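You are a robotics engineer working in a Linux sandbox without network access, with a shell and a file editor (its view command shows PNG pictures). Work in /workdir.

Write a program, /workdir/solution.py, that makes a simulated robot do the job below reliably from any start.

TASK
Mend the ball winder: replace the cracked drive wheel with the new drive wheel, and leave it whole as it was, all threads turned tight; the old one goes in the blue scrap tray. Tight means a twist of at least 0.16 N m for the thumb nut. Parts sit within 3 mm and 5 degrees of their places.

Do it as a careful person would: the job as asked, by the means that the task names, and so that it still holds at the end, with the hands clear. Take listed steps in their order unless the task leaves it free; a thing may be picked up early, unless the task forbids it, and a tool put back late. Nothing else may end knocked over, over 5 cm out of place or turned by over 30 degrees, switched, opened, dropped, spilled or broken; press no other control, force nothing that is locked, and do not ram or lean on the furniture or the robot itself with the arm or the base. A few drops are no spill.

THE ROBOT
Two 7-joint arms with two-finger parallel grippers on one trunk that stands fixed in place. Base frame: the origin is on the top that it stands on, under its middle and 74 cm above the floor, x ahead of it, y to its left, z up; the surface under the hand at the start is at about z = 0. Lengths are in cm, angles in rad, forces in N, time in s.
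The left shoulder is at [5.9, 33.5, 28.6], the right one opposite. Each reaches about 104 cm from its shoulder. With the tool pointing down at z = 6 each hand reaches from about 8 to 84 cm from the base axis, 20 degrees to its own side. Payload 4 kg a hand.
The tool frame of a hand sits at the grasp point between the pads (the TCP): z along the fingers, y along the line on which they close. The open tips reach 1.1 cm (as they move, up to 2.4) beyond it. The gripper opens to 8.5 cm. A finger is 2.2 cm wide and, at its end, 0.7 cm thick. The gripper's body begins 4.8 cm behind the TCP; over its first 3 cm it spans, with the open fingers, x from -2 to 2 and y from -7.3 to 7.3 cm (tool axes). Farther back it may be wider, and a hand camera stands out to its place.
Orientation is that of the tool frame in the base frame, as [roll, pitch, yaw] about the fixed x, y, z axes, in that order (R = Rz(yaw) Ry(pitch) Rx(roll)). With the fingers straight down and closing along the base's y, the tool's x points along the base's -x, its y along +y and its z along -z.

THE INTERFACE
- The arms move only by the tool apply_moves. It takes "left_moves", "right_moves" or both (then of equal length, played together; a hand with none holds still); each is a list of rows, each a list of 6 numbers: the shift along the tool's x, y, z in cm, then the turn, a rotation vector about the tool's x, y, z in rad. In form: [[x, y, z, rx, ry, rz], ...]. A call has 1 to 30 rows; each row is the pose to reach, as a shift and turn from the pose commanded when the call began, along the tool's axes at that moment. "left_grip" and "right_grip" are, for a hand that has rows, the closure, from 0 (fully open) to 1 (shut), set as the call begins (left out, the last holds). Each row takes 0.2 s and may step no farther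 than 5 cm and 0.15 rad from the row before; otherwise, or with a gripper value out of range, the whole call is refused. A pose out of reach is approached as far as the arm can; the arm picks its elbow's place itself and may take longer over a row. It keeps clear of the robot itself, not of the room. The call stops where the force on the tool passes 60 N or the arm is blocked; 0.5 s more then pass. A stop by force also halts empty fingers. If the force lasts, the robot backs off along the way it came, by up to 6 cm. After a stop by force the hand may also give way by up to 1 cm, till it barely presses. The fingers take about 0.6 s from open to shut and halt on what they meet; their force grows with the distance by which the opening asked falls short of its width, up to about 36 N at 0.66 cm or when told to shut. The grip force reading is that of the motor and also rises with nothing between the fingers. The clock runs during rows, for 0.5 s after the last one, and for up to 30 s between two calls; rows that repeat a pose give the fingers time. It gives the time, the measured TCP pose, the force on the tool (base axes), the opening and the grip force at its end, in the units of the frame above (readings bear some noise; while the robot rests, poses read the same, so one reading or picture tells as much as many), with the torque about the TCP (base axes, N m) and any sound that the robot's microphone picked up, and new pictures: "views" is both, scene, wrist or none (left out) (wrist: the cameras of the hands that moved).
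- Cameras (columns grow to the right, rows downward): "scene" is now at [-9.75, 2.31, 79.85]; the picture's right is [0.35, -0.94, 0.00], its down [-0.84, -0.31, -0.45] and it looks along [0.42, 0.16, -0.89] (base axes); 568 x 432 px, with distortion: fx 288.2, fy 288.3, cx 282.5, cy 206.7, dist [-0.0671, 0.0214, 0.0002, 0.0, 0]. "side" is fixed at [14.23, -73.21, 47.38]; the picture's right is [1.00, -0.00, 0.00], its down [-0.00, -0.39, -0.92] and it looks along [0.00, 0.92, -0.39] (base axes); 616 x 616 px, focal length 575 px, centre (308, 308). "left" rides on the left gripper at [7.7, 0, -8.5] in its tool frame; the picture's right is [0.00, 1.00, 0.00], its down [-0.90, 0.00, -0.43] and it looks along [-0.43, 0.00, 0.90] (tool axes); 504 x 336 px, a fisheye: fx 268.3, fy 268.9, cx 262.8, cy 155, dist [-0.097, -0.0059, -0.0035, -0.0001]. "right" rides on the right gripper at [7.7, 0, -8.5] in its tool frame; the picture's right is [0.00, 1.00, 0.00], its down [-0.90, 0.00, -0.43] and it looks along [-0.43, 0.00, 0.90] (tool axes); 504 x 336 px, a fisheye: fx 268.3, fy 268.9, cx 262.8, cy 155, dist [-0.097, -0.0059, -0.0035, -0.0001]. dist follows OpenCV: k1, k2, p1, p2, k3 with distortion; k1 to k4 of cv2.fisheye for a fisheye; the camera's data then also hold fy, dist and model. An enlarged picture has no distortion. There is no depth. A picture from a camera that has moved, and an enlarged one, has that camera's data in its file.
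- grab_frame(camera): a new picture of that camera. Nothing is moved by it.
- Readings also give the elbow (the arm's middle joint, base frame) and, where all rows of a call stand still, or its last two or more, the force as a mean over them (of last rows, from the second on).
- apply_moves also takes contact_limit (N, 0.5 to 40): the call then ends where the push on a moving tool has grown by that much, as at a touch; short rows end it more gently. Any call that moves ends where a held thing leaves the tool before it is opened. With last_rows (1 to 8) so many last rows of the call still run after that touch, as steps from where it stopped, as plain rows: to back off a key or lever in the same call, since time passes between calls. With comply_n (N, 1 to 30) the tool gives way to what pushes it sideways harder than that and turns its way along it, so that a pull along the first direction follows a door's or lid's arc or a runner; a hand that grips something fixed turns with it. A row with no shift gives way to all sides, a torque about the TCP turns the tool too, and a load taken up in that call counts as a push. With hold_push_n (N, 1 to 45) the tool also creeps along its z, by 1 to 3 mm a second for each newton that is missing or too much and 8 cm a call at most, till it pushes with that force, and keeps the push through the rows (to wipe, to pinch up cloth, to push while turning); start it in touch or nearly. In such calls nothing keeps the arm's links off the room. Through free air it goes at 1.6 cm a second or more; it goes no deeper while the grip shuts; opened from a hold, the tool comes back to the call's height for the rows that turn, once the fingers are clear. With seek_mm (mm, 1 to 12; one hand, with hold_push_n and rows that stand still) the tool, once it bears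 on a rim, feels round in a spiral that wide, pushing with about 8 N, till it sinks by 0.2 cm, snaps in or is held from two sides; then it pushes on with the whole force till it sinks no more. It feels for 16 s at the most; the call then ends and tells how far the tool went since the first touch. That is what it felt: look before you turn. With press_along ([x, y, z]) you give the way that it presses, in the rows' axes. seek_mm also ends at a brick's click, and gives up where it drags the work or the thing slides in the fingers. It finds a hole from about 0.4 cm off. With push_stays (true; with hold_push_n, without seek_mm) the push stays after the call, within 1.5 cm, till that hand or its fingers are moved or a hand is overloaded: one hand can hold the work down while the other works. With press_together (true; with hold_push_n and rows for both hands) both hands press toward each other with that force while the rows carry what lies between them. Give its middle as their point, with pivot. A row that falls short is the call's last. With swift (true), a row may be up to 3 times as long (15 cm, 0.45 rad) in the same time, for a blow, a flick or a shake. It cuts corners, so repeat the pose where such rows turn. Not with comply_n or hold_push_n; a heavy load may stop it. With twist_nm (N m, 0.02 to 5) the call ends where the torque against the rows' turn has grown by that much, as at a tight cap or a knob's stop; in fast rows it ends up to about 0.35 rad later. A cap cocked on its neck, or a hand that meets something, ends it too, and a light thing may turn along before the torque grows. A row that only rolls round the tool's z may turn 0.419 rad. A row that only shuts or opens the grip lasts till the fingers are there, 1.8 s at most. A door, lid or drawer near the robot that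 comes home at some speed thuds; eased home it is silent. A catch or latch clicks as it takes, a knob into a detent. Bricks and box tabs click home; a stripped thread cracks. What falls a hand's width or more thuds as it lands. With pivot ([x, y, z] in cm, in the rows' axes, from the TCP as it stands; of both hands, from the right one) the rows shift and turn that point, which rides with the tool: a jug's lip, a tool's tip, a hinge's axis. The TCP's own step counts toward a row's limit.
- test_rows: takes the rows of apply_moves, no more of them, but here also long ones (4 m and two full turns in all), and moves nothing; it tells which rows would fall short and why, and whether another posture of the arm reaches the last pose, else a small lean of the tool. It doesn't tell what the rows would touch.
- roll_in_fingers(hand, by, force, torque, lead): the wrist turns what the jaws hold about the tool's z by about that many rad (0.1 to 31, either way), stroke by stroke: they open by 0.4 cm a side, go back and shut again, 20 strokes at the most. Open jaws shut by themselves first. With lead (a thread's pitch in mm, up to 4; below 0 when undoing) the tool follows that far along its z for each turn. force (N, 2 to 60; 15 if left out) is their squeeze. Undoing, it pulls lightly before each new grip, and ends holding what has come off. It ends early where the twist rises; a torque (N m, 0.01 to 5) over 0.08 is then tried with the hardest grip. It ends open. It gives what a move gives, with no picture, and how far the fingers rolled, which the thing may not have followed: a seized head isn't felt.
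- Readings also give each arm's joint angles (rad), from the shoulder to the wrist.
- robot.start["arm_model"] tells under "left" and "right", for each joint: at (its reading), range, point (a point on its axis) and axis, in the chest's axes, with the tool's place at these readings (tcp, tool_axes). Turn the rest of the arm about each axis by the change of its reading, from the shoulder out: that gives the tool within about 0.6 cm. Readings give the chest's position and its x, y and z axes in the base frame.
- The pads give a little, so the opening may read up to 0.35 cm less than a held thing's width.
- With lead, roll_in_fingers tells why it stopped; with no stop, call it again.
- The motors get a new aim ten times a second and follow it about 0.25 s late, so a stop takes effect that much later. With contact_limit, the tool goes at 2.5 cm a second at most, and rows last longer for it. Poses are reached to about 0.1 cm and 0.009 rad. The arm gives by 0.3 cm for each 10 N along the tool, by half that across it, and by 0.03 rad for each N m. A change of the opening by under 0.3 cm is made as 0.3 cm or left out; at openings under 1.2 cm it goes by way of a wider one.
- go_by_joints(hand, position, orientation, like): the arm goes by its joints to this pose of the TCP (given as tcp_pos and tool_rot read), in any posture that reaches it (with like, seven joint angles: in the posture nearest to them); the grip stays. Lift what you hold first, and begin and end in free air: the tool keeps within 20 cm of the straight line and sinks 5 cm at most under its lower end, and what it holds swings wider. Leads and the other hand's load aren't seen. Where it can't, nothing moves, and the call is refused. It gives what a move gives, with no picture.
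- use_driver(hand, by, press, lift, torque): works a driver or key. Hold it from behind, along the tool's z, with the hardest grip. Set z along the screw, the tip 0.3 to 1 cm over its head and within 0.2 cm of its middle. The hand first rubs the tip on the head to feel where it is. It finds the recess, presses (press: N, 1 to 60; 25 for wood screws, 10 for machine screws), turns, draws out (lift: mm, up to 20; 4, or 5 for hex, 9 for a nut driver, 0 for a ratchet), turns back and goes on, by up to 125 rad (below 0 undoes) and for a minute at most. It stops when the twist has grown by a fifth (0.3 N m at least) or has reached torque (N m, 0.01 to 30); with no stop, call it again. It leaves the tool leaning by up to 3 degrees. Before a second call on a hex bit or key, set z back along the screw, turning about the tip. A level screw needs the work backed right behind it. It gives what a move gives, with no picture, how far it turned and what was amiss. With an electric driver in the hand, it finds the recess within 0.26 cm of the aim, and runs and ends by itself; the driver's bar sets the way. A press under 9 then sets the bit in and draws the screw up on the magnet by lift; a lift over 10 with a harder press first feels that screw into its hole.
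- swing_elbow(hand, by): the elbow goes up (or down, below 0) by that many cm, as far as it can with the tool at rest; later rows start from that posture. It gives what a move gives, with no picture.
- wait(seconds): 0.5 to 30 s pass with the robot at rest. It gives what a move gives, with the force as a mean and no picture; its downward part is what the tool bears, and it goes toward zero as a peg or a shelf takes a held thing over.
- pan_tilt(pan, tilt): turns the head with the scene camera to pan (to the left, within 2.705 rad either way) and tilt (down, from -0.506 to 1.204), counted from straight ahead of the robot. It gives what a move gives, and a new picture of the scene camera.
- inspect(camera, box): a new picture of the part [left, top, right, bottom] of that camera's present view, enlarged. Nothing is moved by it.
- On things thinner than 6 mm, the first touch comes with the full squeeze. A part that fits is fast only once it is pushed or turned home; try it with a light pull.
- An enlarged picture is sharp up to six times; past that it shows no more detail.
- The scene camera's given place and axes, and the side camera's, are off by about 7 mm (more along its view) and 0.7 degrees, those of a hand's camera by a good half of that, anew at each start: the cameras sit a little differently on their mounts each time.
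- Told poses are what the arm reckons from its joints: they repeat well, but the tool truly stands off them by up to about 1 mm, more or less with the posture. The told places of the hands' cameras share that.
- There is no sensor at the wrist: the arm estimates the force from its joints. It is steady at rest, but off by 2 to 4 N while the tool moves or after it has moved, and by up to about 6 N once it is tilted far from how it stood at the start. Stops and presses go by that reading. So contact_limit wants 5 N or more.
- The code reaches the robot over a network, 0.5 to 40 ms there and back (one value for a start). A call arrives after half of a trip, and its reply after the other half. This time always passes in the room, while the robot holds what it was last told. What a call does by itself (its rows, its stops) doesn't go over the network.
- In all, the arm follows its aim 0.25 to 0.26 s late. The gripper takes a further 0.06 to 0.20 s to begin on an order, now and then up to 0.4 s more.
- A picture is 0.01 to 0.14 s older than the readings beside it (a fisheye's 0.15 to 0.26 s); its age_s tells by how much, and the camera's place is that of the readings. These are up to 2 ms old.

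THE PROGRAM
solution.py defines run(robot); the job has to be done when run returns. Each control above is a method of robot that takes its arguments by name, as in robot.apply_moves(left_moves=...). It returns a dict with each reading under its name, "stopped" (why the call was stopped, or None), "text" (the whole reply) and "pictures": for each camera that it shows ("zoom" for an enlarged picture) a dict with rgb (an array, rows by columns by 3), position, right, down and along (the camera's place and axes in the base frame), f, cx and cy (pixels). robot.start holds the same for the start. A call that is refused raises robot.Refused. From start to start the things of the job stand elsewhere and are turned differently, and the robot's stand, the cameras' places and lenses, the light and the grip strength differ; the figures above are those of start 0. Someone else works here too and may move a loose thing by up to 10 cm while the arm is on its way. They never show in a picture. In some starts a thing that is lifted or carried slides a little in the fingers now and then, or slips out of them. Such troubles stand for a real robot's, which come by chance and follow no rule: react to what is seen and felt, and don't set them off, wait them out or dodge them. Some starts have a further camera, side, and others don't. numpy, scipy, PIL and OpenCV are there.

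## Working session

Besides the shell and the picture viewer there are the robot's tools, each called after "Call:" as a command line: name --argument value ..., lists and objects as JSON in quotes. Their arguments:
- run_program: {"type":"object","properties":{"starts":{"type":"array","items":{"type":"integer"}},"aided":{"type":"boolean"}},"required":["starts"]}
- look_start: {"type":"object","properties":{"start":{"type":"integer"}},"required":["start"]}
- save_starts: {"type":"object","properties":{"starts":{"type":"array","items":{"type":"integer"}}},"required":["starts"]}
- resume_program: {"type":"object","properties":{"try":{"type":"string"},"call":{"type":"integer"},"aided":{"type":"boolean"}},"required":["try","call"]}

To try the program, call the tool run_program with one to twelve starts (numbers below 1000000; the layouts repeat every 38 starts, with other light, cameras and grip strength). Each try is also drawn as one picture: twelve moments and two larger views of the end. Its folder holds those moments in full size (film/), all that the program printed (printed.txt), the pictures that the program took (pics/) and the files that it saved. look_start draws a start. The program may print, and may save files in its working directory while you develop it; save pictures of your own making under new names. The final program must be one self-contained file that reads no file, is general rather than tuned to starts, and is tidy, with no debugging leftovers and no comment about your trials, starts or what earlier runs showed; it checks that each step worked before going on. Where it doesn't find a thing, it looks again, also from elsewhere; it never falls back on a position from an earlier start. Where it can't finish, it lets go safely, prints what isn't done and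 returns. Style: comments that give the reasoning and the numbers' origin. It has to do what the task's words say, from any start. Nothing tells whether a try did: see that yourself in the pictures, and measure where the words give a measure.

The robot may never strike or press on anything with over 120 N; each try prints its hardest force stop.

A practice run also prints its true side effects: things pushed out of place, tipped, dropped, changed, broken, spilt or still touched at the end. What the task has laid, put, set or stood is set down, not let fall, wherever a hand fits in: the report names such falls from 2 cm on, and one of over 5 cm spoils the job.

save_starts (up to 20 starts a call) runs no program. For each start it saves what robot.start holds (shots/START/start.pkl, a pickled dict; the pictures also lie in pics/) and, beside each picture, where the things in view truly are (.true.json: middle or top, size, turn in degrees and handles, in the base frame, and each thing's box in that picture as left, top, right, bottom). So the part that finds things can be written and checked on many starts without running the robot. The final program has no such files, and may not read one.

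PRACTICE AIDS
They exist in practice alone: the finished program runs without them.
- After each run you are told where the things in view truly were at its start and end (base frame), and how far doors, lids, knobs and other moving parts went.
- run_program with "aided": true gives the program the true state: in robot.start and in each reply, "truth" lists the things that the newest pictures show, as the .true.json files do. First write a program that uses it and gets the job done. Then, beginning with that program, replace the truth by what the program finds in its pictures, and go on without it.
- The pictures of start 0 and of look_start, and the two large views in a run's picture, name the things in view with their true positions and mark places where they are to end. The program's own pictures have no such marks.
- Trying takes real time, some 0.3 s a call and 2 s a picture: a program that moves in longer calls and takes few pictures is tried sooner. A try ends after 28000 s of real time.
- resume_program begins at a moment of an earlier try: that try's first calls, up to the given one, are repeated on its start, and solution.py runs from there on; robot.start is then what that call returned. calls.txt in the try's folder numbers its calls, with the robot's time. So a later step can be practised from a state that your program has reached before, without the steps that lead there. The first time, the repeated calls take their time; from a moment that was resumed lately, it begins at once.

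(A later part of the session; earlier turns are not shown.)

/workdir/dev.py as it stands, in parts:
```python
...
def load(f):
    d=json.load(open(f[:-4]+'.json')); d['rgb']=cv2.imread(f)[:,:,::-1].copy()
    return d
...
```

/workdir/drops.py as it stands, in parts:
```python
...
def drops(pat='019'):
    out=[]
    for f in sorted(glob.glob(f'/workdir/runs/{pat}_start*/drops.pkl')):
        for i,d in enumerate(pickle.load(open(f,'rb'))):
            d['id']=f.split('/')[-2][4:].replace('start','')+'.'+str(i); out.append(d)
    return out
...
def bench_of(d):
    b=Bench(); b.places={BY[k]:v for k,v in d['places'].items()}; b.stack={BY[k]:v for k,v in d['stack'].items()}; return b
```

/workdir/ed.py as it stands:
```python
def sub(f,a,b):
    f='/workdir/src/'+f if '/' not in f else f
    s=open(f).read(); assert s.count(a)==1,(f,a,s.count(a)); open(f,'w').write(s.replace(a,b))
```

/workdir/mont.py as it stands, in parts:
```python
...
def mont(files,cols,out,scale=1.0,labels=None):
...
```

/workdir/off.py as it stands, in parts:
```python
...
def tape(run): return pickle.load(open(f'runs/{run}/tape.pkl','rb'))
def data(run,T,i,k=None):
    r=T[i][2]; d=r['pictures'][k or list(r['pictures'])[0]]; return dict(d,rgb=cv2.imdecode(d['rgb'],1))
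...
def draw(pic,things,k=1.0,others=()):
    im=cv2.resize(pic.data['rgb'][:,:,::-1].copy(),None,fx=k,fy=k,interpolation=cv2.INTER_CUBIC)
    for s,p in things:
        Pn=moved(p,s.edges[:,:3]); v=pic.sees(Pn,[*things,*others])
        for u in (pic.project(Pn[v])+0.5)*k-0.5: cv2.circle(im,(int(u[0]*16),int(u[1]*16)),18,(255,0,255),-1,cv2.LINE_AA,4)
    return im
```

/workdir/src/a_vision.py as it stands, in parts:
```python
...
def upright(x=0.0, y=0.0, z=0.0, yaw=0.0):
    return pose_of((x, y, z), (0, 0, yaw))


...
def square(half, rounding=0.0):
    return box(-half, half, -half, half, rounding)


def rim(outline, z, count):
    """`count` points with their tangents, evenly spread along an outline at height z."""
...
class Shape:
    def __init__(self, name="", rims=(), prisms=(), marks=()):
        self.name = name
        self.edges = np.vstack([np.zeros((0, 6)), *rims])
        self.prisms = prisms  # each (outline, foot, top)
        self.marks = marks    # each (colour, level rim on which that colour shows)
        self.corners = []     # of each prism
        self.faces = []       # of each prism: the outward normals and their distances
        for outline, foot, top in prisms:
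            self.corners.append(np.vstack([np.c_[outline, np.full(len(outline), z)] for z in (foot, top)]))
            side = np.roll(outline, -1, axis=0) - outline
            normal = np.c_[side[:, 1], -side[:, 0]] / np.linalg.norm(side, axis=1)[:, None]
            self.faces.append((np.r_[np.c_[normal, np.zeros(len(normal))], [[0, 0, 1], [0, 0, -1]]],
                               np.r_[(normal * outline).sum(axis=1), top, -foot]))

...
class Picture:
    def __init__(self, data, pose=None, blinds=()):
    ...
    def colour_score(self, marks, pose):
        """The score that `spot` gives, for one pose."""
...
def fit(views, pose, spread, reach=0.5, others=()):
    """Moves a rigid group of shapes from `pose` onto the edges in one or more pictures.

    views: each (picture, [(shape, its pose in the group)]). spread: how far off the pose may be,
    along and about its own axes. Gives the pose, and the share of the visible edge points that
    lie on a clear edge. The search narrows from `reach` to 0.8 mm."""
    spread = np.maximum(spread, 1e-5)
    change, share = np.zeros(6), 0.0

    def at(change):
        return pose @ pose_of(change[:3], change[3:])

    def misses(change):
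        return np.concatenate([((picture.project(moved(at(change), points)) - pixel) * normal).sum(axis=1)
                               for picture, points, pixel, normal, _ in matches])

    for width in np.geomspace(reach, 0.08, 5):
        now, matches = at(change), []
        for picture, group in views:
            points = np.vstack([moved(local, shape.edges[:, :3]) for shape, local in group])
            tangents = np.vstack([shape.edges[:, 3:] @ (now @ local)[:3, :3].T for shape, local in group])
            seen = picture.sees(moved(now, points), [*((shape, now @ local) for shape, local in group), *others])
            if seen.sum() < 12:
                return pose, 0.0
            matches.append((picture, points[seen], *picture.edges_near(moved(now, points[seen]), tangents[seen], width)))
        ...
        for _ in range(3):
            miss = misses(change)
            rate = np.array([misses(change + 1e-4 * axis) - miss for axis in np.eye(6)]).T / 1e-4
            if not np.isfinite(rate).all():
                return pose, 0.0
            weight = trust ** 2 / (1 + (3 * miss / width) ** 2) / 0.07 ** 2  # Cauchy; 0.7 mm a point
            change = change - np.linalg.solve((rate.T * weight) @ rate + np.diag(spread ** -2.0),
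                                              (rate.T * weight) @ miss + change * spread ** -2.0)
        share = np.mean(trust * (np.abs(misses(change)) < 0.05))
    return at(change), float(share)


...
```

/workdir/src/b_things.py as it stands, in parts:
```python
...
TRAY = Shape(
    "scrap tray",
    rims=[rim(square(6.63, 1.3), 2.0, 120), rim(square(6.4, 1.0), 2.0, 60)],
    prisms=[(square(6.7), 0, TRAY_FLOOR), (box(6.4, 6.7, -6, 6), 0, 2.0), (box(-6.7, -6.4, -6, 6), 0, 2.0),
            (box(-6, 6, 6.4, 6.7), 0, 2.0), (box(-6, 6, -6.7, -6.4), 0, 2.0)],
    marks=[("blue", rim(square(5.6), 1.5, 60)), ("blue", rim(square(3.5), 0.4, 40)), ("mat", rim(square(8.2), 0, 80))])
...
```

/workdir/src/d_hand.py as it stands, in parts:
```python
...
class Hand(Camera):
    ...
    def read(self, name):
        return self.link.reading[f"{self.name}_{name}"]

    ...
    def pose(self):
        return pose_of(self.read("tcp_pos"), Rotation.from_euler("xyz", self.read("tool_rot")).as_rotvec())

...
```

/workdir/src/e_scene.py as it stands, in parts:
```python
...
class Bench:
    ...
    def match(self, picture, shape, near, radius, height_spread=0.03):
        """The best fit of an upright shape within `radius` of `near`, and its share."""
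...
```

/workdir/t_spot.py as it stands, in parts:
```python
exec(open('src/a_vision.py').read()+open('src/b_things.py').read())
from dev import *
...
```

```bash
cd /workdir && for s in 14 15 43; do echo "=== $s"; tail -45 runs/020_start$s/log.txt | cut -c1-220; done
```

```text
=== 14
[123] match ball winder (15.61 6.52 0.00 | 82.7 tilt 0.0) share 0.71 col 0.77 moved 0.03 true (15.61 6.56 6.9 | 83 0)
[123] seated crank (0.00 0.00 4.20 | -0.4 tilt 0.0) 0.61  true (15.68 6.47 6.6 | 83 0)
[131] gap 3.19
[132] NOTE crank (0.08 -0.00 -0.00 | 0.0 -0.0 -0.4) 0.79 (0.03 0.00 -0.01 | -0.0 -0.4 -0.1) 0.82
[137] HOLD crank (-0.02 -0.00 0.01 | 0.1 0.2 0.1) 0.89 exp (27.58 -5.96 3.00 | -44.8 tilt 0.4)  true (27.53 -5.93 5.4 | -45 0)
[141] down (27.52 -6.03 0.01 | -44.8 tilt 0.4) [1.5, 0.1, 4.2]
[145] match crank (27.49 -5.99 0.00 | -44.6 tilt 0.0) share 0.86 col 0.93 moved 0.05 true (27.53 -6.03 2.4 | -45 0)
[145] ===== scrap cracked wheel
[149] CHOSE left cracked wheel lean 0.22 0.22 twist 0.89 -1.95 slack 7.8 22.7 (4.98 -18.93 0.40 | -120.2 tilt 0.0)
[153] match ball winder (15.57 6.52 0.00 | 83.3 tilt 0.0) share 0.70 col 0.76 moved 0.04 true (15.61 6.56 6.9 | 83 0)
[153] hub_turned (15.58 6.52 2.80 | 84.0 tilt 0.0)
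[161] gap 1.8
[162] NOTE cracked wheel (0.00 -0.00 -0.00 | -0.0 0.0 0.0) 0.81 (-0.01 0.03 -0.06 | 0.1 0.1 0.0) 0.84
[168] HOLD cracked wheel (-0.01 0.02 -0.02 | 0.1 0.0 0.0) 0.92 exp (4.93 -18.93 5.29 | -120.2 tilt 0.1)  true (4.90 -19.00 6.7 | -121 0)
[169] match scrap tray (4.28 -20.36 0.00 | 179.8 tilt 0.0) share 0.36 col 0.89 moved 1.59 true (4.80 -20.00 0.4 | 90 )
[170] match scrap tray (4.48 -19.90 0.00 | 92.2 tilt 0.0) share 0.29 col 0.87 moved 1.09 true (4.80 -20.00 0.4 | 90 )
[173] match scrap tray (4.30 -20.35 0.00 | 89.9 tilt 0.0) share 0.35 col 0.89 moved 0.41 true (4.80 -20.00 0.4 | 90 )
[180] Traceback (most recent call last):
  File "solution.py", line 1695, in run
    try: (MAIN or _run)(TAPE)
         ~~~~~~~~~~~~~~^^^^^^
  File "solution.py", line 1752, in MAIN
    j.mend(); print('DONE')
    ~~~~~~^^
  File "solution.py", line 1616, in mend
    step(part)
    ~~~~^^^^^^
  File "solution.py", line 1749, in g
    f(part)
    ~^^^^^^
  File "solution.py", line 1561, in scrap
    self.set_down(self.fetch(part, goals, TRAY), goals, TRAY)
    ~~~~~~~~~~~~~^^^^^^^^^^^^^^^^^^^^^^^^^^^^^^^^^^^^^^^^^^^^
  File "solution.py", line 1339, in set_down
    goal = self.bring(hand, goals, 5 if onto else 3, onto)
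  File "solution.py", line 1315, in bring
    if self.locate(hand, onto):
       ~~~~~~~~~~~^^^^^^^^^^^^
  File "solution.py", line 1207, in locate
    self.find(shape, before) if isinstance(shape, Part) else self.search(shape)
                                                             ~~~~~~~~~~~^^^^^^^
  File "solution.py", line 1182, in search
    raise Impasse(f"I can't find the {shape.name}")
<run_path>.Impasse: I can't find the scrap tray

=== 15
[152] fallen crank (1.43, '(28.69 -12.80 2.27 | 58.1 tilt 90.0)', 0.32) (1.22, '(31.77 -14.67 1.13 | 68.9 tilt 87.5)', 0.38)  true (27.70 -14.72 1.5 | -34 90)
[160] fallen crank (1.93, '(28.96 -12.72 1.69 | 56.1 tilt 90.0)', 0.8) (1.11, '(31.79 -14.68 2.25 | 174.0 tilt 72.8)', 0.33)  true (27.70 -14.72 1.5 | -34 90)
[161] CHOSE left crank lean 0.3 0.7 twist -0.92 1.35 slack 8.8 16.5 (34.33 -13.76 0.97 | 83.1 tilt 32.7)
[171] gap 1.76
[180] down (34.40 -13.70 0.94 | 83.1 tilt 32.5) [1.9, 1.0, 1.8]
[191] fallen crank (2.08, '(34.02 -13.55 -0.10 | 85.1 tilt 0.0)', 0.71) (1.13, '(35.76 -13.41 -0.03 | 103.1 tilt 0.0)', 0.24)  true (34.07 -13.54 2.4 | 85 0)
[199] fallen crank (2.04, '(34.03 -13.52 -0.07 | 85.0 tilt 0.0)', 0.78) (1.08, '(37.16 -12.92 -0.04 | 116.9 tilt 0.0)', 0.29)  true (34.07 -13.54 2.4 | 85 0)
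[199] ===== scrap cracked wheel
[203] CHOSE right cracked wheel lean 0.11 0.11 twist -1.68 -1.97 slack 5.6 11.2 (25.76 25.66 0.40 | -134.8 tilt 0.0)
[207] match ball winder (15.46 -4.09 0.00 | -121.6 tilt 0.0) share 0.69 col 0.75 moved 0.04 true (15.53 -4.12 6.9 | -122 0)
[207] hub_turned (15.48 -4.09 2.80 | -123.4 tilt 0.0)
[213] gap 1.8
[214] NOTE cracked wheel (0.00 0.01 -0.00 | -0.0 0.0 -0.0) 0.87 (0.00 -0.01 -0.02 | -0.2 0.0 -0.0) 0.9
[219] HOLD cracked wheel (0.00 0.00 -0.37 | -0.2 0.0 0.0) 0.87 exp (25.85 25.62 5.40 | -134.9 tilt 0.2)  true (25.90 25.60 6.5 | -135 1)
[220] match scrap tray (25.66 24.80 0.00 | 94.6 tilt 0.0) share 0.21 col 0.87 moved 0.87 true (25.20 25.00 0.4 | -90 )
[221] match scrap tray (25.64 24.80 0.00 | 94.8 tilt 0.0) share 0.24 col 0.88 moved 0.87 true (25.20 25.00 0.4 | -90 )
[224] match scrap tray (25.09 24.55 0.00 | -1.8 tilt 0.0) share 0.21 col 0.85 moved 0.81 true (25.20 25.00 0.4 | -90 )
[231] Traceback (most recent call last):
  File "solution.py", line 1695, in run
    try: (MAIN or _run)(TAPE)
         ~~~~~~~~~~~~~~^^^^^^
  File "solution.py", line 1752, in MAIN
    j.mend(); print('DONE')
    ~~~~~~^^
  File "solution.py", line 1616, in mend
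    step(part)
    ~~~~^^^^^^
  File "solution.py", line 1749, in g
    f(part)
    ~^^^^^^
  File "solution.py", line 1561, in scrap
    self.set_down(self.fetch(part, goals, TRAY), goals, TRAY)
    ~~~~~~~~~~~~~^^^^^^^^^^^^^^^^^^^^^^^^^^^^^^^^^^^^^^^^^^^^
  File "solution.py", line 1339, in set_down
    goal = self.bring(hand, goals, 5 if onto else 3, onto)
  File "solution.py", line 1315, in bring
    if self.locate(hand, onto):
       ~~~~~~~~~~~^^^^^^^^^^^^
  File "solution.py", line 1207, in locate
    self.find(shape, before) if isinstance(shape, Part) else self.search(shape)
                                                             ~~~~~~~~~~~^^^^^^^
  File "solution.py", line 1182, in search
    raise Impasse(f"I can't find the {shape.name}")
<run_path>.Impasse: I can't find the scrap tray

=== 43
[176] CHOSE right crank lean 0.1 0.11 twist 0.05 -1.23 slack 22.7 14.1 (21.50 21.50 0.00 | 0.0 tilt 0.0)
[187] gap 3.2
[195]    apply_moves stopped: stopped in row 9 (right hand): the force on the tool changed by as much as was asked; the commanded pose now lies on the row's line, as far along as t
[195] down (21.57 21.56 0.53 | 0.0 tilt 0.4) [2.1, -1.3, 1.0]
[206] fallen crank (2.12, '(21.76 21.58 -0.03 | 0.0 tilt 0.5)', 0.73) (2.12, '(21.77 21.58 -0.03 | 0.2 tilt 0.0)', 0.73)  true (21.75 21.60 2.4 | 0 0)
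[214] fallen crank (2.2, '(21.73 21.60 -0.00 | 0.0 tilt 0.0)', 0.84) (1.02, '(23.93 17.06 0.01 | 51.7 tilt 0.0)', 0.31)  true (21.75 21.60 2.4 | 0 0)
[214] ===== scrap cracked wheel
[218] CHOSE left cracked wheel lean 0.33 0.33 twist 0.81 1.93 slack 5.2 22.6 (4.68 -20.71 0.40 | 119.7 tilt 0.0)
[222] match ball winder (13.15 10.35 0.00 | 84.0 tilt 0.0) share 0.57 col 0.69 moved 0.08 true (13.11 10.47 6.9 | 84 0)
[222] hub_turned (13.16 10.35 2.80 | 78.0 tilt 0.0)
[230] gap 1.79
[231] NOTE cracked wheel (0.01 -0.03 -0.00 | -0.0 -0.0 0.0) 0.84 (0.00 0.03 -0.04 | 0.1 -0.1 0.0) 0.86
[237] HOLD cracked wheel (-0.00 0.01 -0.01 | 0.1 -0.1 0.1) 0.84 exp (4.64 -20.73 5.33 | 119.6 tilt 0.2)  true (4.60 -20.70 6.7 | 120 0)
[238] match scrap tray (4.73 -20.56 0.00 | 89.9 tilt 0.0) share 0.36 col 0.86 moved 0.16 true (4.80 -20.00 0.4 | 90 )
[239] match scrap tray (4.72 -20.56 0.00 | 89.9 tilt 0.0) share 0.35 col 0.86 moved 0.15 true (4.80 -20.00 0.4 | 90 )
[242] match scrap tray (3.64 -19.97 0.00 | -179.7 tilt 0.0) share 0.44 col 0.88 moved 0.15 true (4.80 -20.00 0.4 | 90 )
[243] match scrap tray (5.45 -20.11 0.00 | 84.9 tilt 0.0) share 0.18 col 0.88 moved 2.06 true (4.80 -20.00 0.4 | 90 )
[250] Traceback (most recent call last):
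  File "solution.py", line 1695, in run
    try: (MAIN or _run)(TAPE)
         ~~~~~~~~~~~~~~^^^^^^
  File "solution.py", line 1752, in MAIN
    j.mend(); print('DONE')
    ~~~~~~^^
  File "solution.py", line 1616, in mend
    step(part)
    ~~~~^^^^^^
  File "solution.py", line 1749, in g
    f(part)
    ~^^^^^^
  File "solution.py", line 1561, in scrap
    self.set_down(self.fetch(part, goals, TRAY), goals, TRAY)
    ~~~~~~~~~~~~~^^^^^^^^^^^^^^^^^^^^^^^^^^^^^^^^^^^^^^^^^^^^
  File "solution.py", line 1339, in set_down
    goal = self.bring(hand, goals, 5 if onto else 3, onto)
  File "solution.py", line 1315, in bring
    if self.locate(hand, onto):
       ~~~~~~~~~~~^^^^^^^^^^^^
  File "solution.py", line 1207, in locate
    self.find(shape, before) if isinstance(shape, Part) else self.search(shape)
                                                             ~~~~~~~~~~~^^^^^^^
  File "solution.py", line 1182, in search
    raise Impasse(f"I can't find the {shape.name}")
<run_path>.Impasse: I can't find the scrap tray
```

```bash
cd /workdir && cat off.py replay.py mont.py drops.py t_fall.py ed.py txt.py
```

```text
# offline helpers
import glob
exec(''.join(open(f).read() for f in sorted(glob.glob('src/[a-z]_*.py'))))
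import pickle,json,sys
from mont import mont
def tape(run): return pickle.load(open(f'runs/{run}/tape.pkl','rb'))
def data(run,T,i,k=None):
    r=T[i][2]; d=r['pictures'][k or list(r['pictures'])[0]]; return dict(d,rgb=cv2.imdecode(d['rgb'],1))
def reading(T,i):
    while 'left_tcp_pos' not in T[i][2]: i-=1
    return T[i][2]
def tool(T,i,h):
    r=reading(T,i); return pose_of(r[h+'_tcp_pos'],Rotation.from_euler('xyz',r[h+'_tool_rot']).as_rotvec())
def draw(pic,things,k=1.0,others=()):
    im=cv2.resize(pic.data['rgb'][:,:,::-1].copy(),None,fx=k,fy=k,interpolation=cv2.INTER_CUBIC)
    for s,p in things:
        Pn=moved(p,s.edges[:,:3]); v=pic.sees(Pn,[*things,*others])
        for u in (pic.project(Pn[v])+0.5)*k-0.5: cv2.circle(im,(int(u[0]*16),int(u[1]*16)),18,(255,0,255),-1,cv2.LINE_AA,4)
    return im
# replay.py RUN : runs the present code offline on a tape, as far as the calls agree
import sys,glob
src=''.join(open(f).read() for f in sorted(glob.glob('/workdir/src/[a-z]_*.py')))+open('/workdir/dbg.py').read()
open('/tmp/replayed.py','w').write(src)
exec(compile(src,'/tmp/replayed.py','exec'))
RESUME=('/workdir/runs/'+sys.argv[1],int(sys.argv[2]) if len(sys.argv)>2 else 99999)
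if len(sys.argv)>3: exec(open(sys.argv[3]).read())
run(None)
import sys,cv2,numpy as np
def mont(files,cols,out,scale=1.0,labels=None):
    ims=[cv2.imread(f) if isinstance(f,str) else f for f in files]
    h=max(i.shape[0] for i in ims); w=max(i.shape[1] for i in ims)
    rows=(len(ims)+cols-1)//cols
    M=np.zeros((rows*h,cols*w,3),np.uint8)
    for k,i in enumerate(ims):
        i=i.copy()
        if labels: cv2.putText(i,str(labels[k]),(4,16),0,0.55,(0,255,255),2)
        M[k//cols*h:k//cols*h+i.shape[0],k%cols*w:k%cols*w+i.shape[1]]=i
    if scale!=1: M=cv2.resize(M,None,fx=scale,fy=scale,interpolation=cv2.INTER_AREA if scale<1 else cv2.INTER_CUBIC)
    cv2.imwrite(out,M)
if __name__=='__main__':
    mont(sys.argv[4:],int(sys.argv[1]),sys.argv[3],float(sys.argv[2]),[f.split('/')[-1][:-4] for f in sys.argv[4:]])
exec(open('/workdir/off.py').read())
BY={s.name:s for s in (WINDER,TRAY,NUT,COLLAR,CRANK,OLD_WHEEL,NEW_WHEEL)}
def drops(pat='019'):
    out=[]
    for f in sorted(glob.glob(f'/workdir/runs/{pat}_start*/drops.pkl')):
        for i,d in enumerate(pickle.load(open(f,'rb'))):
            d['id']=f.split('/')[-2][4:].replace('start','')+'.'+str(i); out.append(d)
    return out
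def pics_of(d):
    return [Picture(dict(p,rgb=cv2.imdecode(p['rgb'],1)),pose,[(Shape(prisms=pr),q) for pr,q in bl]) for p,pose,bl in d['pics']]
def bench_of(d):
    b=Bench(); b.places={BY[k]:v for k,v in d['places'].items()}; b.stack={BY[k]:v for k,v in d['stack'].items()}; return b
exec(open('/workdir/drops.py').read())
import time
from multiprocessing import Pool
def P(p): return '(%.1f %.1f %.1f | %.0f tilt %.0f)'%(*p[:3,3],np.degrees(np.arctan2(p[1,0],p[0,0])),np.degrees(tilt_of(p))) if p is not None else 'None'
def true_of(p): return ''
OUT=[]
def say(*a): OUT.append(' '.join(map(str,a)))
def one(d):
    OUT.clear(); part=BY[d['part']]; b=bench_of(d); pics=pics_of(d); t0=time.time()
    r=(b.fallen(pics,part,d['near'],16) or [[None]])[0][0]; t=d['truth']; msg=''
    if t:
        msg='true %s %s'%(t['centre'],t['tilt'])
        if r is not None:
            c=moved(r,{NUT:(0,0,.7),COLLAR:(0,0,.45),CRANK:(2.65,0,2.4)}.get(part,(0,0,1.4))); e=np.linalg.norm(c-t['centre']); dt=abs(np.degrees(tilt_of(r))-t['tilt'])
            if part is COLLAR: dt=min(dt,180-dt)
            msg+=' err %.2f %.0f %s'%(e,dt,'BAD' if e>0.5 or dt>10 else '')
        else: msg+=' MISS'
    return d['id'],'\n'.join(OUT),msg,round(time.time()-t0,1),r
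if __name__=='__main__':
    pat=sys.argv[1]; D=drops(pat)
    if len(sys.argv)>2: D=[d for d in D if d['id'] in sys.argv[2:]]; DEBUG=True
    cv2.setNumThreads(1)
    with Pool(2) as p: R=p.map(one,D,1)
    for r in R: print(*r[:4])
    pickle.dump({r[0]:r[4] for r in R},open('/tmp/fallen.pkl','wb'))
def sub(f,a,b):
    f='/workdir/src/'+f if '/' not in f else f
    s=open(f).read(); assert s.count(a)==1,(f,a,s.count(a)); open(f,'w').write(s.replace(a,b))
import pickle,sys
T=pickle.load(open(f'runs/{sys.argv[1]}/tape.pkl','rb'))
for i in map(int,sys.argv[2:]):
    n,k,r,_=T[i]; print(i,n,{a:(b if not a.endswith('moves') else (len(b),[round(x,2) for x in b[-1]])) for a,b in k.items()}); 
    h=k.get('hand') or ('left' if 'left_moves' in k else 'right'); o='right' if h=='left' else 'left'
    print('   ',' | '.join(l for l in r['text'].split('\n') if not l.startswith((o,'chest','head','truth')))[:900])
```

```bash
cd /workdir && cat > /tmp/t1.py <<'EOF'
exec(open('/workdir/off.py').read())
ims=[];labs=[]
for run,n,h,tr in (('020_start14',169,'left',(4.8,-20,0,np.pi/2)),('020_start15',220,'right',(25.2,25,0,np.pi/2)),('020_start43',238,'left',(4.8,-20,0,np.pi/2))):
    T=tape(run); L=[l for l in pickle.load(open(f'runs/{run}/looks.pkl','rb')) if l['n']==n][0]
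    pic=Picture(data(run,T,n),L['eye'],[(Shape(prisms=pr),q) for pr,q in L['blinds']])
    ims+= [draw(pic,[(TRAY,upright(*tr))]),draw(pic,[(TRAY,L['result'][0])])]; labs+=[run+' true',run+' fit']
    print(pic.data['rgb'].shape)
mont(ims,2,'v/a.png',0.8,labs)
EOF
python3 /tmp/t1.py
```

```text
(504, 504, 3)
(504, 504, 3)
(504, 504, 3)
```

View /workdir/v/a.png

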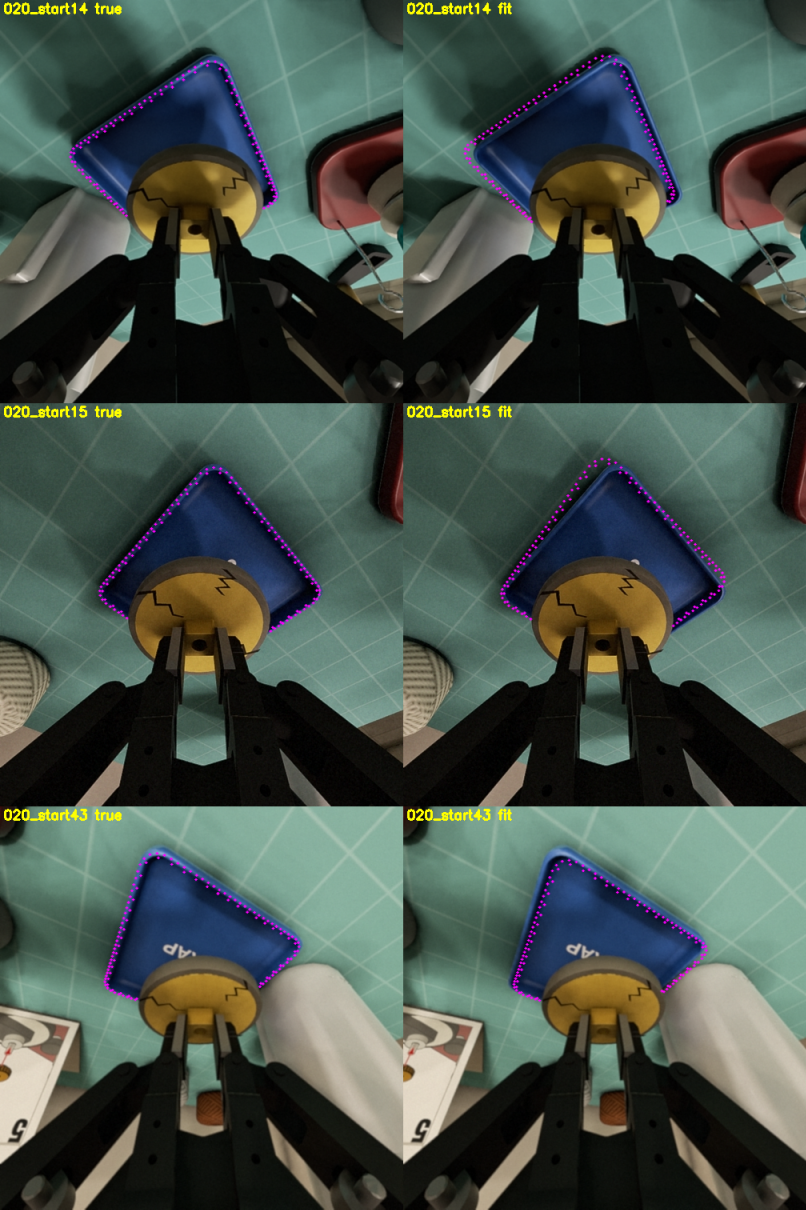

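```bash
cd /workdir && python3 - <<'EOF'
import json,glob
for d in sorted(glob.glob('shots/*'),key=lambda s:int(s.split('/')[1])):
    out={}
    for f in glob.glob(d+'/pics/*.true.json')+glob.glob(d+'/*.true.json'):
        j=json.load(open(f)); j=j if isinstance(j,list) else j.get('things',j)
        for t in j:
            if 'tray' in t['name']: out=t
    print(d,{k:v for k,v in out.items() if k!='box'})
EOF
```

```text
shots/0 {'name': 'blue scrap tray', 'top': [20.2, 35.0, 0.4], 'size': [12.6, 12.6], 'yaw': -90.0}
shots/1 {'name': 'scrap tray', 'centre': [20.2, 25.0, 1.0], 'size': [13.5, 13.5, 2.0], 'yaw': -90.0, 'tilt': 0, 'foot_top_z': [0.0, 2.0]}
shots/2 {'name': 'scrap tray', 'centre': [20.2, 5.0, 1.0], 'size': [13.5, 13.5, 2.0], 'yaw': -90.0, 'tilt': 0, 'foot_top_z': [0.0, 2.0]}
shots/3 {'name': 'scrap tray', 'centre': [25.2, 40.0, 1.0], 'size': [13.5, 13.5, 2.0], 'yaw': -90.0, 'tilt': 0, 'foot_top_z': [0.0, 2.0]}
shots/4 {'name': 'scrap tray', 'centre': [25.2, 30.0, 1.0], 'size': [13.5, 13.5, 2.0], 'yaw': -90.0, 'tilt': 0, 'foot_top_z': [0.0, 2.0]}
shots/5 {'name': 'blue scrap tray', 'top': [4.8, -20.0, 0.4], 'size': [12.6, 12.6], 'yaw': 90.0}
shots/6 {'name': 'blue scrap tray', 'top': [25.2, 15.0, 0.4], 'size': [12.6, 12.6], 'yaw': -90.0}
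shots/7 {'name': 'blue scrap tray', 'top': [20.2, 5.0, 0.4], 'size': [12.6, 12.6], 'yaw': -90.0}
shots/8 {'name': 'blue scrap tray', 'top': [25.2, 30.0, 0.4], 'size': [12.6, 12.6], 'yaw': -90.0}
shots/9 {'name': 'scrap tray', 'centre': [25.2, 40.0, 1.0], 'size': [13.5, 13.5, 2.0], 'yaw': -90.0, 'tilt': 0, 'foot_top_z': [0.0, 2.0]}
shots/10 {'name': 'blue scrap tray', 'top': [20.2, 15.0, 0.4], 'size': [12.6, 12.6], 'yaw': -90.0}
shots/11 {'name': 'scrap tray', 'centre': [25.2, 40.0, 1.0], 'size': [13.5, 13.5, 2.0], 'yaw': -90.0, 'tilt': 0, 'foot_top_z': [0.0, 2.0]}
shots/12 {'name': 'blue scrap tray', 'top': [25.2, 15.0, 0.4], 'size': [12.6, 12.6], 'yaw': -90.0}
shots/13 {'name': 'scrap tray', 'centre': [25.2, 10.0, 1.0], 'size': [13.5, 13.5, 2.0], 'yaw': -90.0, 'tilt': 0, 'foot_top_z': [0.0, 2.0]}
shots/14 {'name': 'blue scrap tray', 'top': [4.8, -20.0, 0.4], 'size': [12.6, 12.6], 'yaw': 90.0}
shots/15 {'name': 'scrap tray', 'centre': [25.2, 25.0, 1.0], 'size': [13.5, 13.5, 2.0], 'yaw': -90.0, 'tilt': 0, 'foot_top_z': [0.0, 2.0]}
shots/16 {'name': 'scrap tray', 'centre': [25.2, 50.0, 1.0], 'size': [13.5, 13.5, 2.0], 'yaw': -90.0, 'tilt': 0, 'foot_top_z': [0.0, 2.0]}
shots/17 {'name': 'scrap tray', 'centre': [25.2, 40.0, 1.0], 'size': [13.5, 13.5, 2.0], 'yaw': -90.0, 'tilt': 0, 'foot_top_z': [0.0, 2.0]}
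shots/18 {'name': 'blue scrap tray', 'top': [25.2, 15.0, 0.4], 'size': [12.6, 12.6], 'yaw': -90.0}
shots/19 {'name': 'scrap tray', 'centre': [25.2, 30.0, 1.0], 'size': [13.5, 13.5, 2.0], 'yaw': -90.0, 'tilt': 0, 'foot_top_z': [0.0, 2.0]}
```

```bash
cd /workdir && cat > /tmp/t1.py <<'EOF'
exec(open('/workdir/off.py').read())
ims=[];labs=[]
S=Shape(rims=[rim(square(6.75,1.3),2.0,100),rim(square(6.3,1.0),2.0,60),rim(square(6.75,1.3),0,40)],prisms=[])
for run,n,h,tr in (('020_start14',169,'left',(4.8,-20,0,np.pi/2)),('020_start15',220,'right',(25.2,25,0,np.pi/2)),('020_start43',238,'left',(4.8,-20,0,np.pi/2))):
    T=tape(run); L=[l for l in pickle.load(open(f'runs/{run}/looks.pkl','rb')) if l['n']==n][0]
    pic=Picture(data(run,T,n),L['eye'],[(Shape(prisms=pr),q) for pr,q in L['blinds']])
    a=draw(pic,[],2.2); b=draw(pic,[(S,upright(*tr))],2.2)
    g=lambda im:(255*(im[80:700,160:920]/255.)**0.6).astype(np.uint8)
    ims+= [g(a),g(b)]; labs+=[run,run+' true']
mont(ims,2,'v/a.png',1,labs)
EOF
python3 /tmp/t1.py
```

```text
(no output)
```

View /workdir/v/a.png

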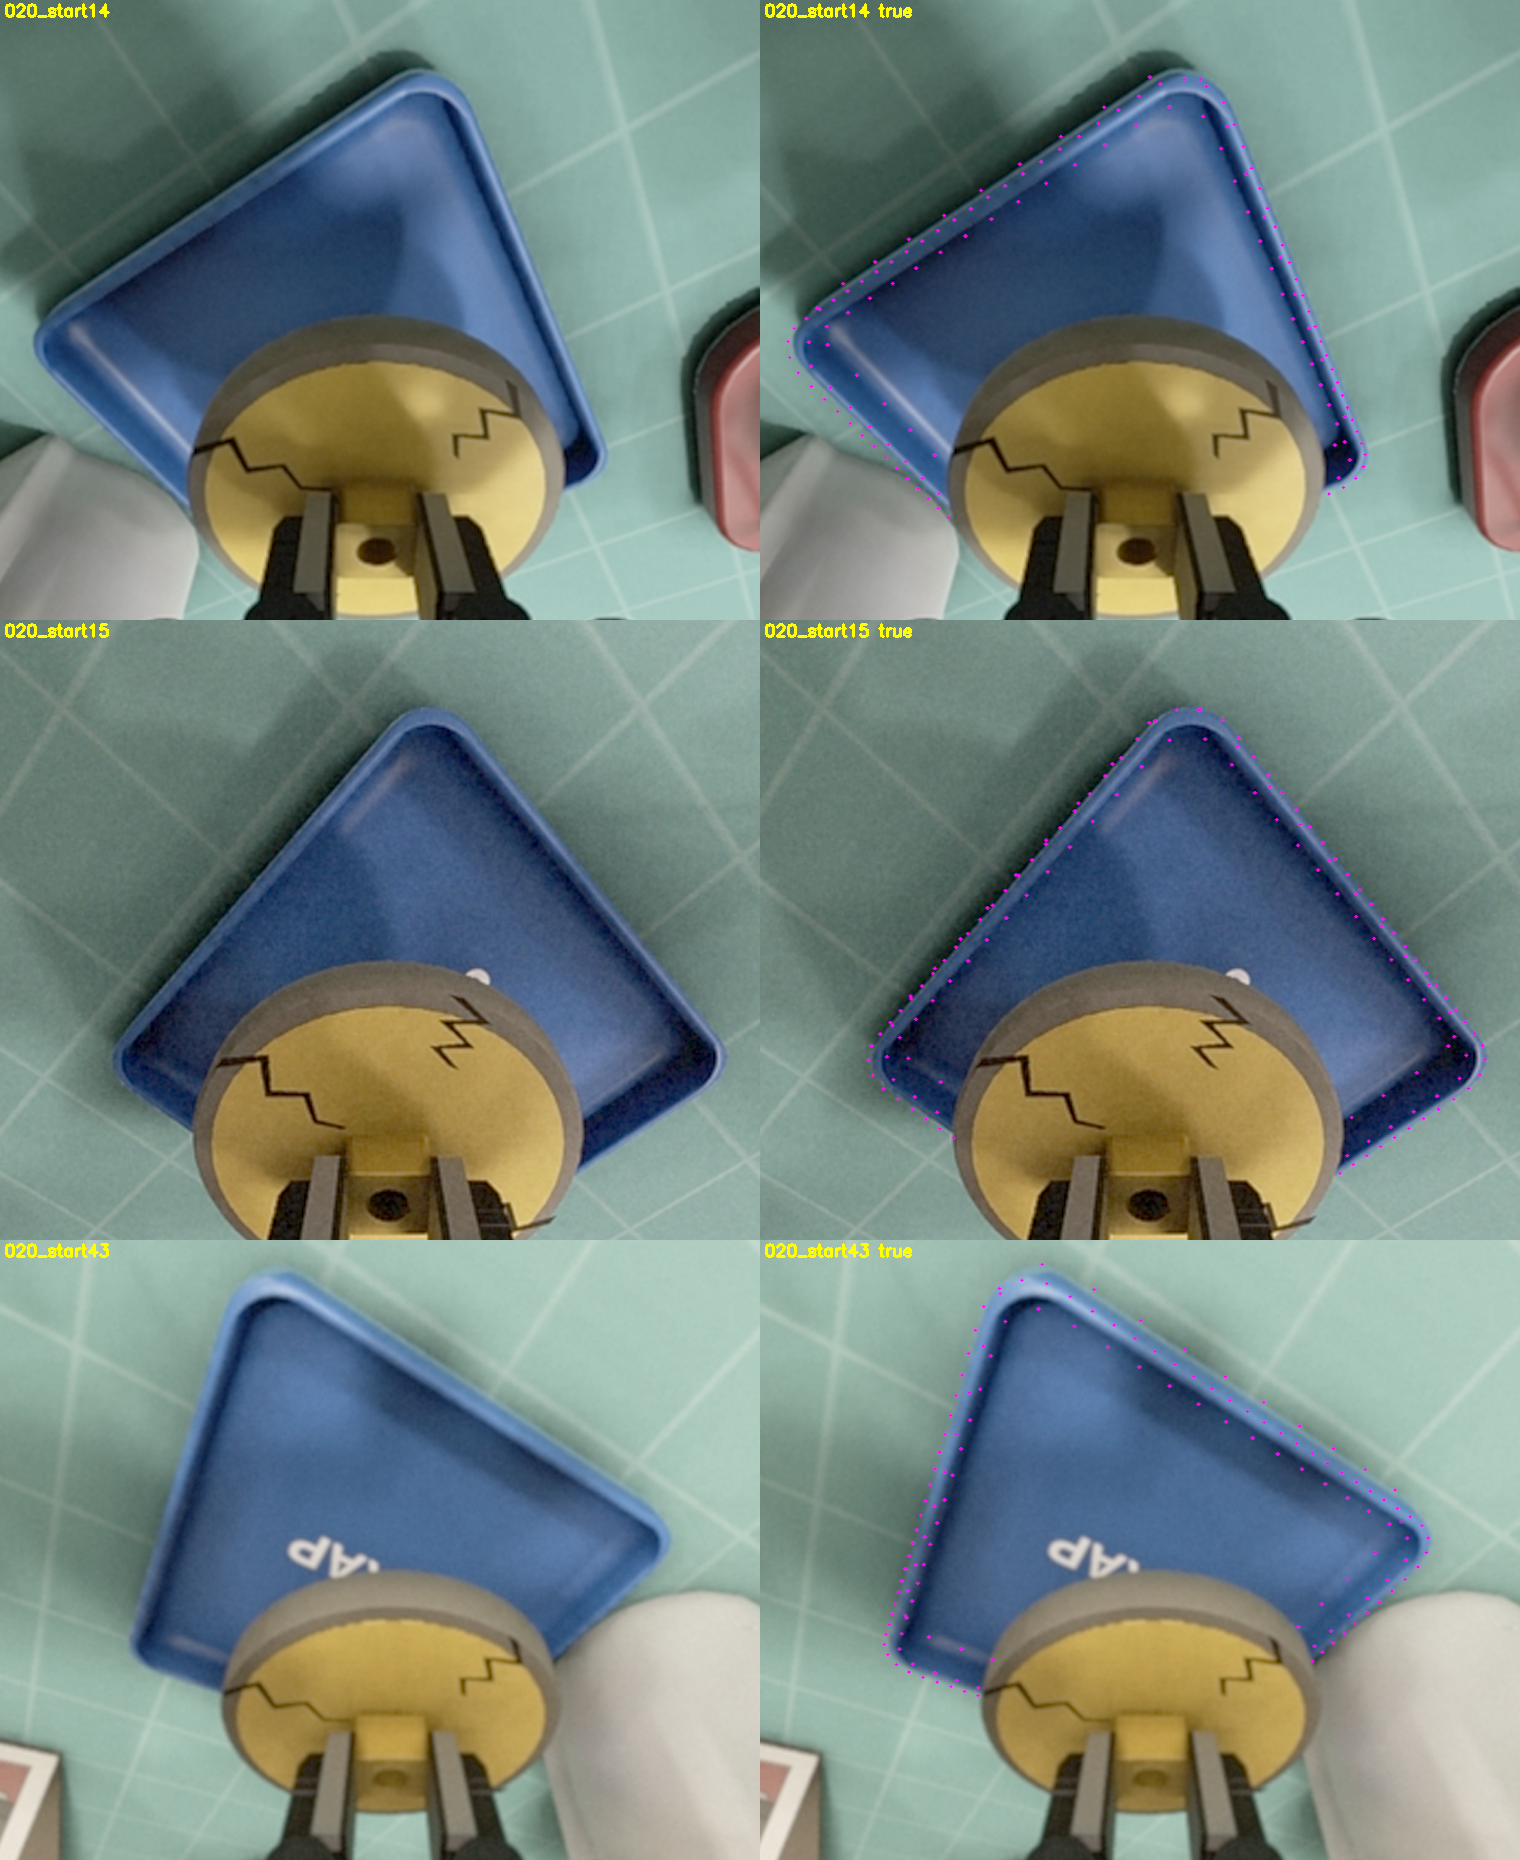

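```bash
cd /workdir && python3 - <<'EOF'
from ed import sub
sub('a_vision.py','''    def __init__(self, name="", rims=(), prisms=(), marks=()):
        self.name = name
''','''    def __init__(self, name="", rims=(), prisms=(), marks=(), play=0.05):
        self.name = name
        self.play = play      # how far off the model its edges may seem to lie
''')
sub('a_vision.py','''lie on a clear edge. The search narrows from `reach` to 0.8 mm."""
    spread = np.maximum(spread, 1e-5)
''','''lie on a clear edge. The search narrows from `reach` to about the first shape's play."""
    spread, play = np.maximum(spread, 1e-5), views[0][1][0][0].play
''')
sub('a_vision.py','np.geomspace(reach, 0.08, 5)','np.geomspace(reach, 1.6 * play, 5)')
sub('a_vision.py','np.abs(misses(change)) < 0.05)','np.abs(misses(change)) < play)')
EOF
cat > t_tray.py <<'EOF'
exec(open('/workdir/drops.py').read())
cases=[]
for f in sorted(glob.glob('runs/0*_start*/looks.pkl')):
    run=f.split('/')[1]
    try: Ls=[l for l in pickle.load(open(f,'rb')) if l['shape']=='scrap tray']
    except Exception as e: continue
    if not Ls: continue
    T=tape(run)
    s=int(run.split('start')[1])%38
    tr=None
    for g in glob.glob(f'shots/{s}/pics/*.true.json')+glob.glob(f'shots/{s}/*.true.json'):
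        j=json.load(open(g)); j=j if isinstance(j,list) else j.get('things',j)
        for t in j:
            if 'tray' in t['name']: tr=t.get('centre',t.get('top'))
    for L in Ls:
        if T[L['n']][0]!='inspect': continue
        cases.append((run,L,T[L['n']][2]['pictures']['zoom'],T[L['n']][1]['camera'],tr))
pickle.dump(cases,open('/tmp/tray.pkl','wb')); print(len(cases))
EOF
python3 t_tray.py
cat > /tmp/t2.py <<'EOF'
exec(open('/workdir/drops.py').read())
cases=pickle.load(open('/tmp/tray.pkl','rb'))
cases=[c for i,c in enumerate(cases) if c[3]!='scene' or i%3==0]
pics=[Picture(dict(p,rgb=cv2.imdecode(p['rgb'],1)),L['eye'],[(Shape(prisms=pr),q) for pr,q in L['blinds']]) for run,L,p,cam,tr in cases]
marks=TRAY.marks
for name,rims,play in (('old',[rim(square(6.63, 1.3), 2.0, 120), rim(square(6.4, 1.0), 2.0, 60)],0.05),('one',[rim(square(6.63, 1.3), 2.0, 120)],0.2),('one1.8',[rim(square(6.65, 1.3), 1.8, 120)],0.2),('one1.8b',[rim(square(6.65, 1.3), 1.8, 120)],0.25)):
    TRAY.edges=np.vstack(rims); TRAY.play=play; R=[]
    for (run,L,p,cam,tr),pic in zip(cases,pics):
        b=bench_of(L); pose,share=b.match(pic,TRAY,L['near'],*L['args'])
        R.append((cam!='scene',np.linalg.norm(pose[:2,3]-tr[:2]),share,pic.colour_score(TRAY.marks,pose)))
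    R=np.array(R)
    for h in (0,1):
        r=R[R[:,0]==h]; print(name,'hand' if h else 'head',len(r),'err',np.percentile(r[:,1],[50,90,100]).round(2),'share',np.percentile(r[:,2],[0,10,50]).round(2),'col',np.percentile(r[:,3],[0,10,50]).round(2))
EOF
python3 /tmp/t2.py
```

```text
78
old head 14 err [0.87 1.44 1.5 ] share [0.35 0.36 0.65] col [0.66 0.77 0.94]
old hand 36 err [0.32 0.64 1.16] share [0.18 0.22 0.5 ] col [0.73 0.81 0.87]
one head 14 err [0.82 1.41 1.48] share [0.66 0.68 0.92] col [0.65 0.77 0.94]
one hand 36 err [0.25 0.68 1.3 ] share [0.5  0.66 0.93] col [0.72 0.8  0.86]
one1.8 head 14 err [1.25 2.   2.06] share [0. 0. 0.] col [0.74 0.79 0.97]
one1.8 hand 36 err [0.75 1.18 1.34] share [0. 0. 0.] col [0.77 0.82 0.88]
one1.8b head 14 err [1.25 2.   2.06] share [0. 0. 0.] col [0.74 0.79 0.97]
one1.8b hand 36 err [0.75 1.18 1.34] share [0. 0. 0.] col [0.77 0.82 0.88]
```

```bash
cd /workdir && python3 - <<'EOF'
from ed import sub
sub('b_things.py','''    rims=[rim(square(6.63, 1.3), 2.0, 120), rim(square(6.4, 1.0), 2.0, 60)],
''','''    rims=[rim(square(6.63, 1.3), 2.0, 120)], play=0.2,  # its lip is rounded
''')
EOF
cat > /tmp/t2.py <<'EOF'
exec(open('/workdir/drops.py').read())
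cases=pickle.load(open('/tmp/tray.pkl','rb'))
cases=[c for i,c in enumerate(cases) if c[3]!='scene']
ims=[];labs=[]
for run,L,p,cam,tr in cases:
    pic=Picture(dict(p,rgb=cv2.imdecode(p['rgb'],1)),L['eye'],[(Shape(prisms=pr),q) for pr,q in L['blinds']])
    b=bench_of(L); pose,share=b.match(pic,TRAY,L['near'],*L['args'])
    e=np.linalg.norm(pose[:2,3]-tr[:2])
    if e>0.45 or share<0.72:
        print(run,L['n'],cam,round(e,2),round(share,2),pic.pose[:3,3].round(0),L['args']); ims.append(draw(pic,[(TRAY,pose)])); labs.append(f'{run} {L["n"]} {e:.2f} {share:.2f}')
mont(ims,4,'v/a.png',0.75,labs)
EOF
python3 /tmp/t2.py
```

```text
018_start10 169 right 0.58 0.93 [19. 23. 18.] (3.0, 0.03)
018_start7 161 left 0.6 0.82 [27.  7. 17.] (3.0, 0.03)
019_start55 24 left 0.9 0.87 [29. 65. 46.] (2.0, 0.03)
019_start55 26 right 0.37 0.52 [ 45. -37.  46.] (2.0, 0.03)
019_start55 27 right 0.37 0.5 [ 45. -37.  46.] (2.0, 0.03)
020_start14 169 left 0.74 0.68 [ -4. -15.  17.] (3.0, 0.03)
020_start15 224 right 1.3 0.63 [32. 19. 17.] (2.0, 0.03)
020_start43 238 left 0.63 0.77 [ 14. -15.  15.] (3.0, 0.03)
020_start43 239 left 0.63 0.79 [ 14. -15.  15.] (11, 0.03)
020_start43 242 left 1.14 0.71 [ 14. -15.  15.] (2.0, 0.03)
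020_start43 243 left 0.44 0.64 [ 14. -15.  15.] (2.0, 0.03)
```

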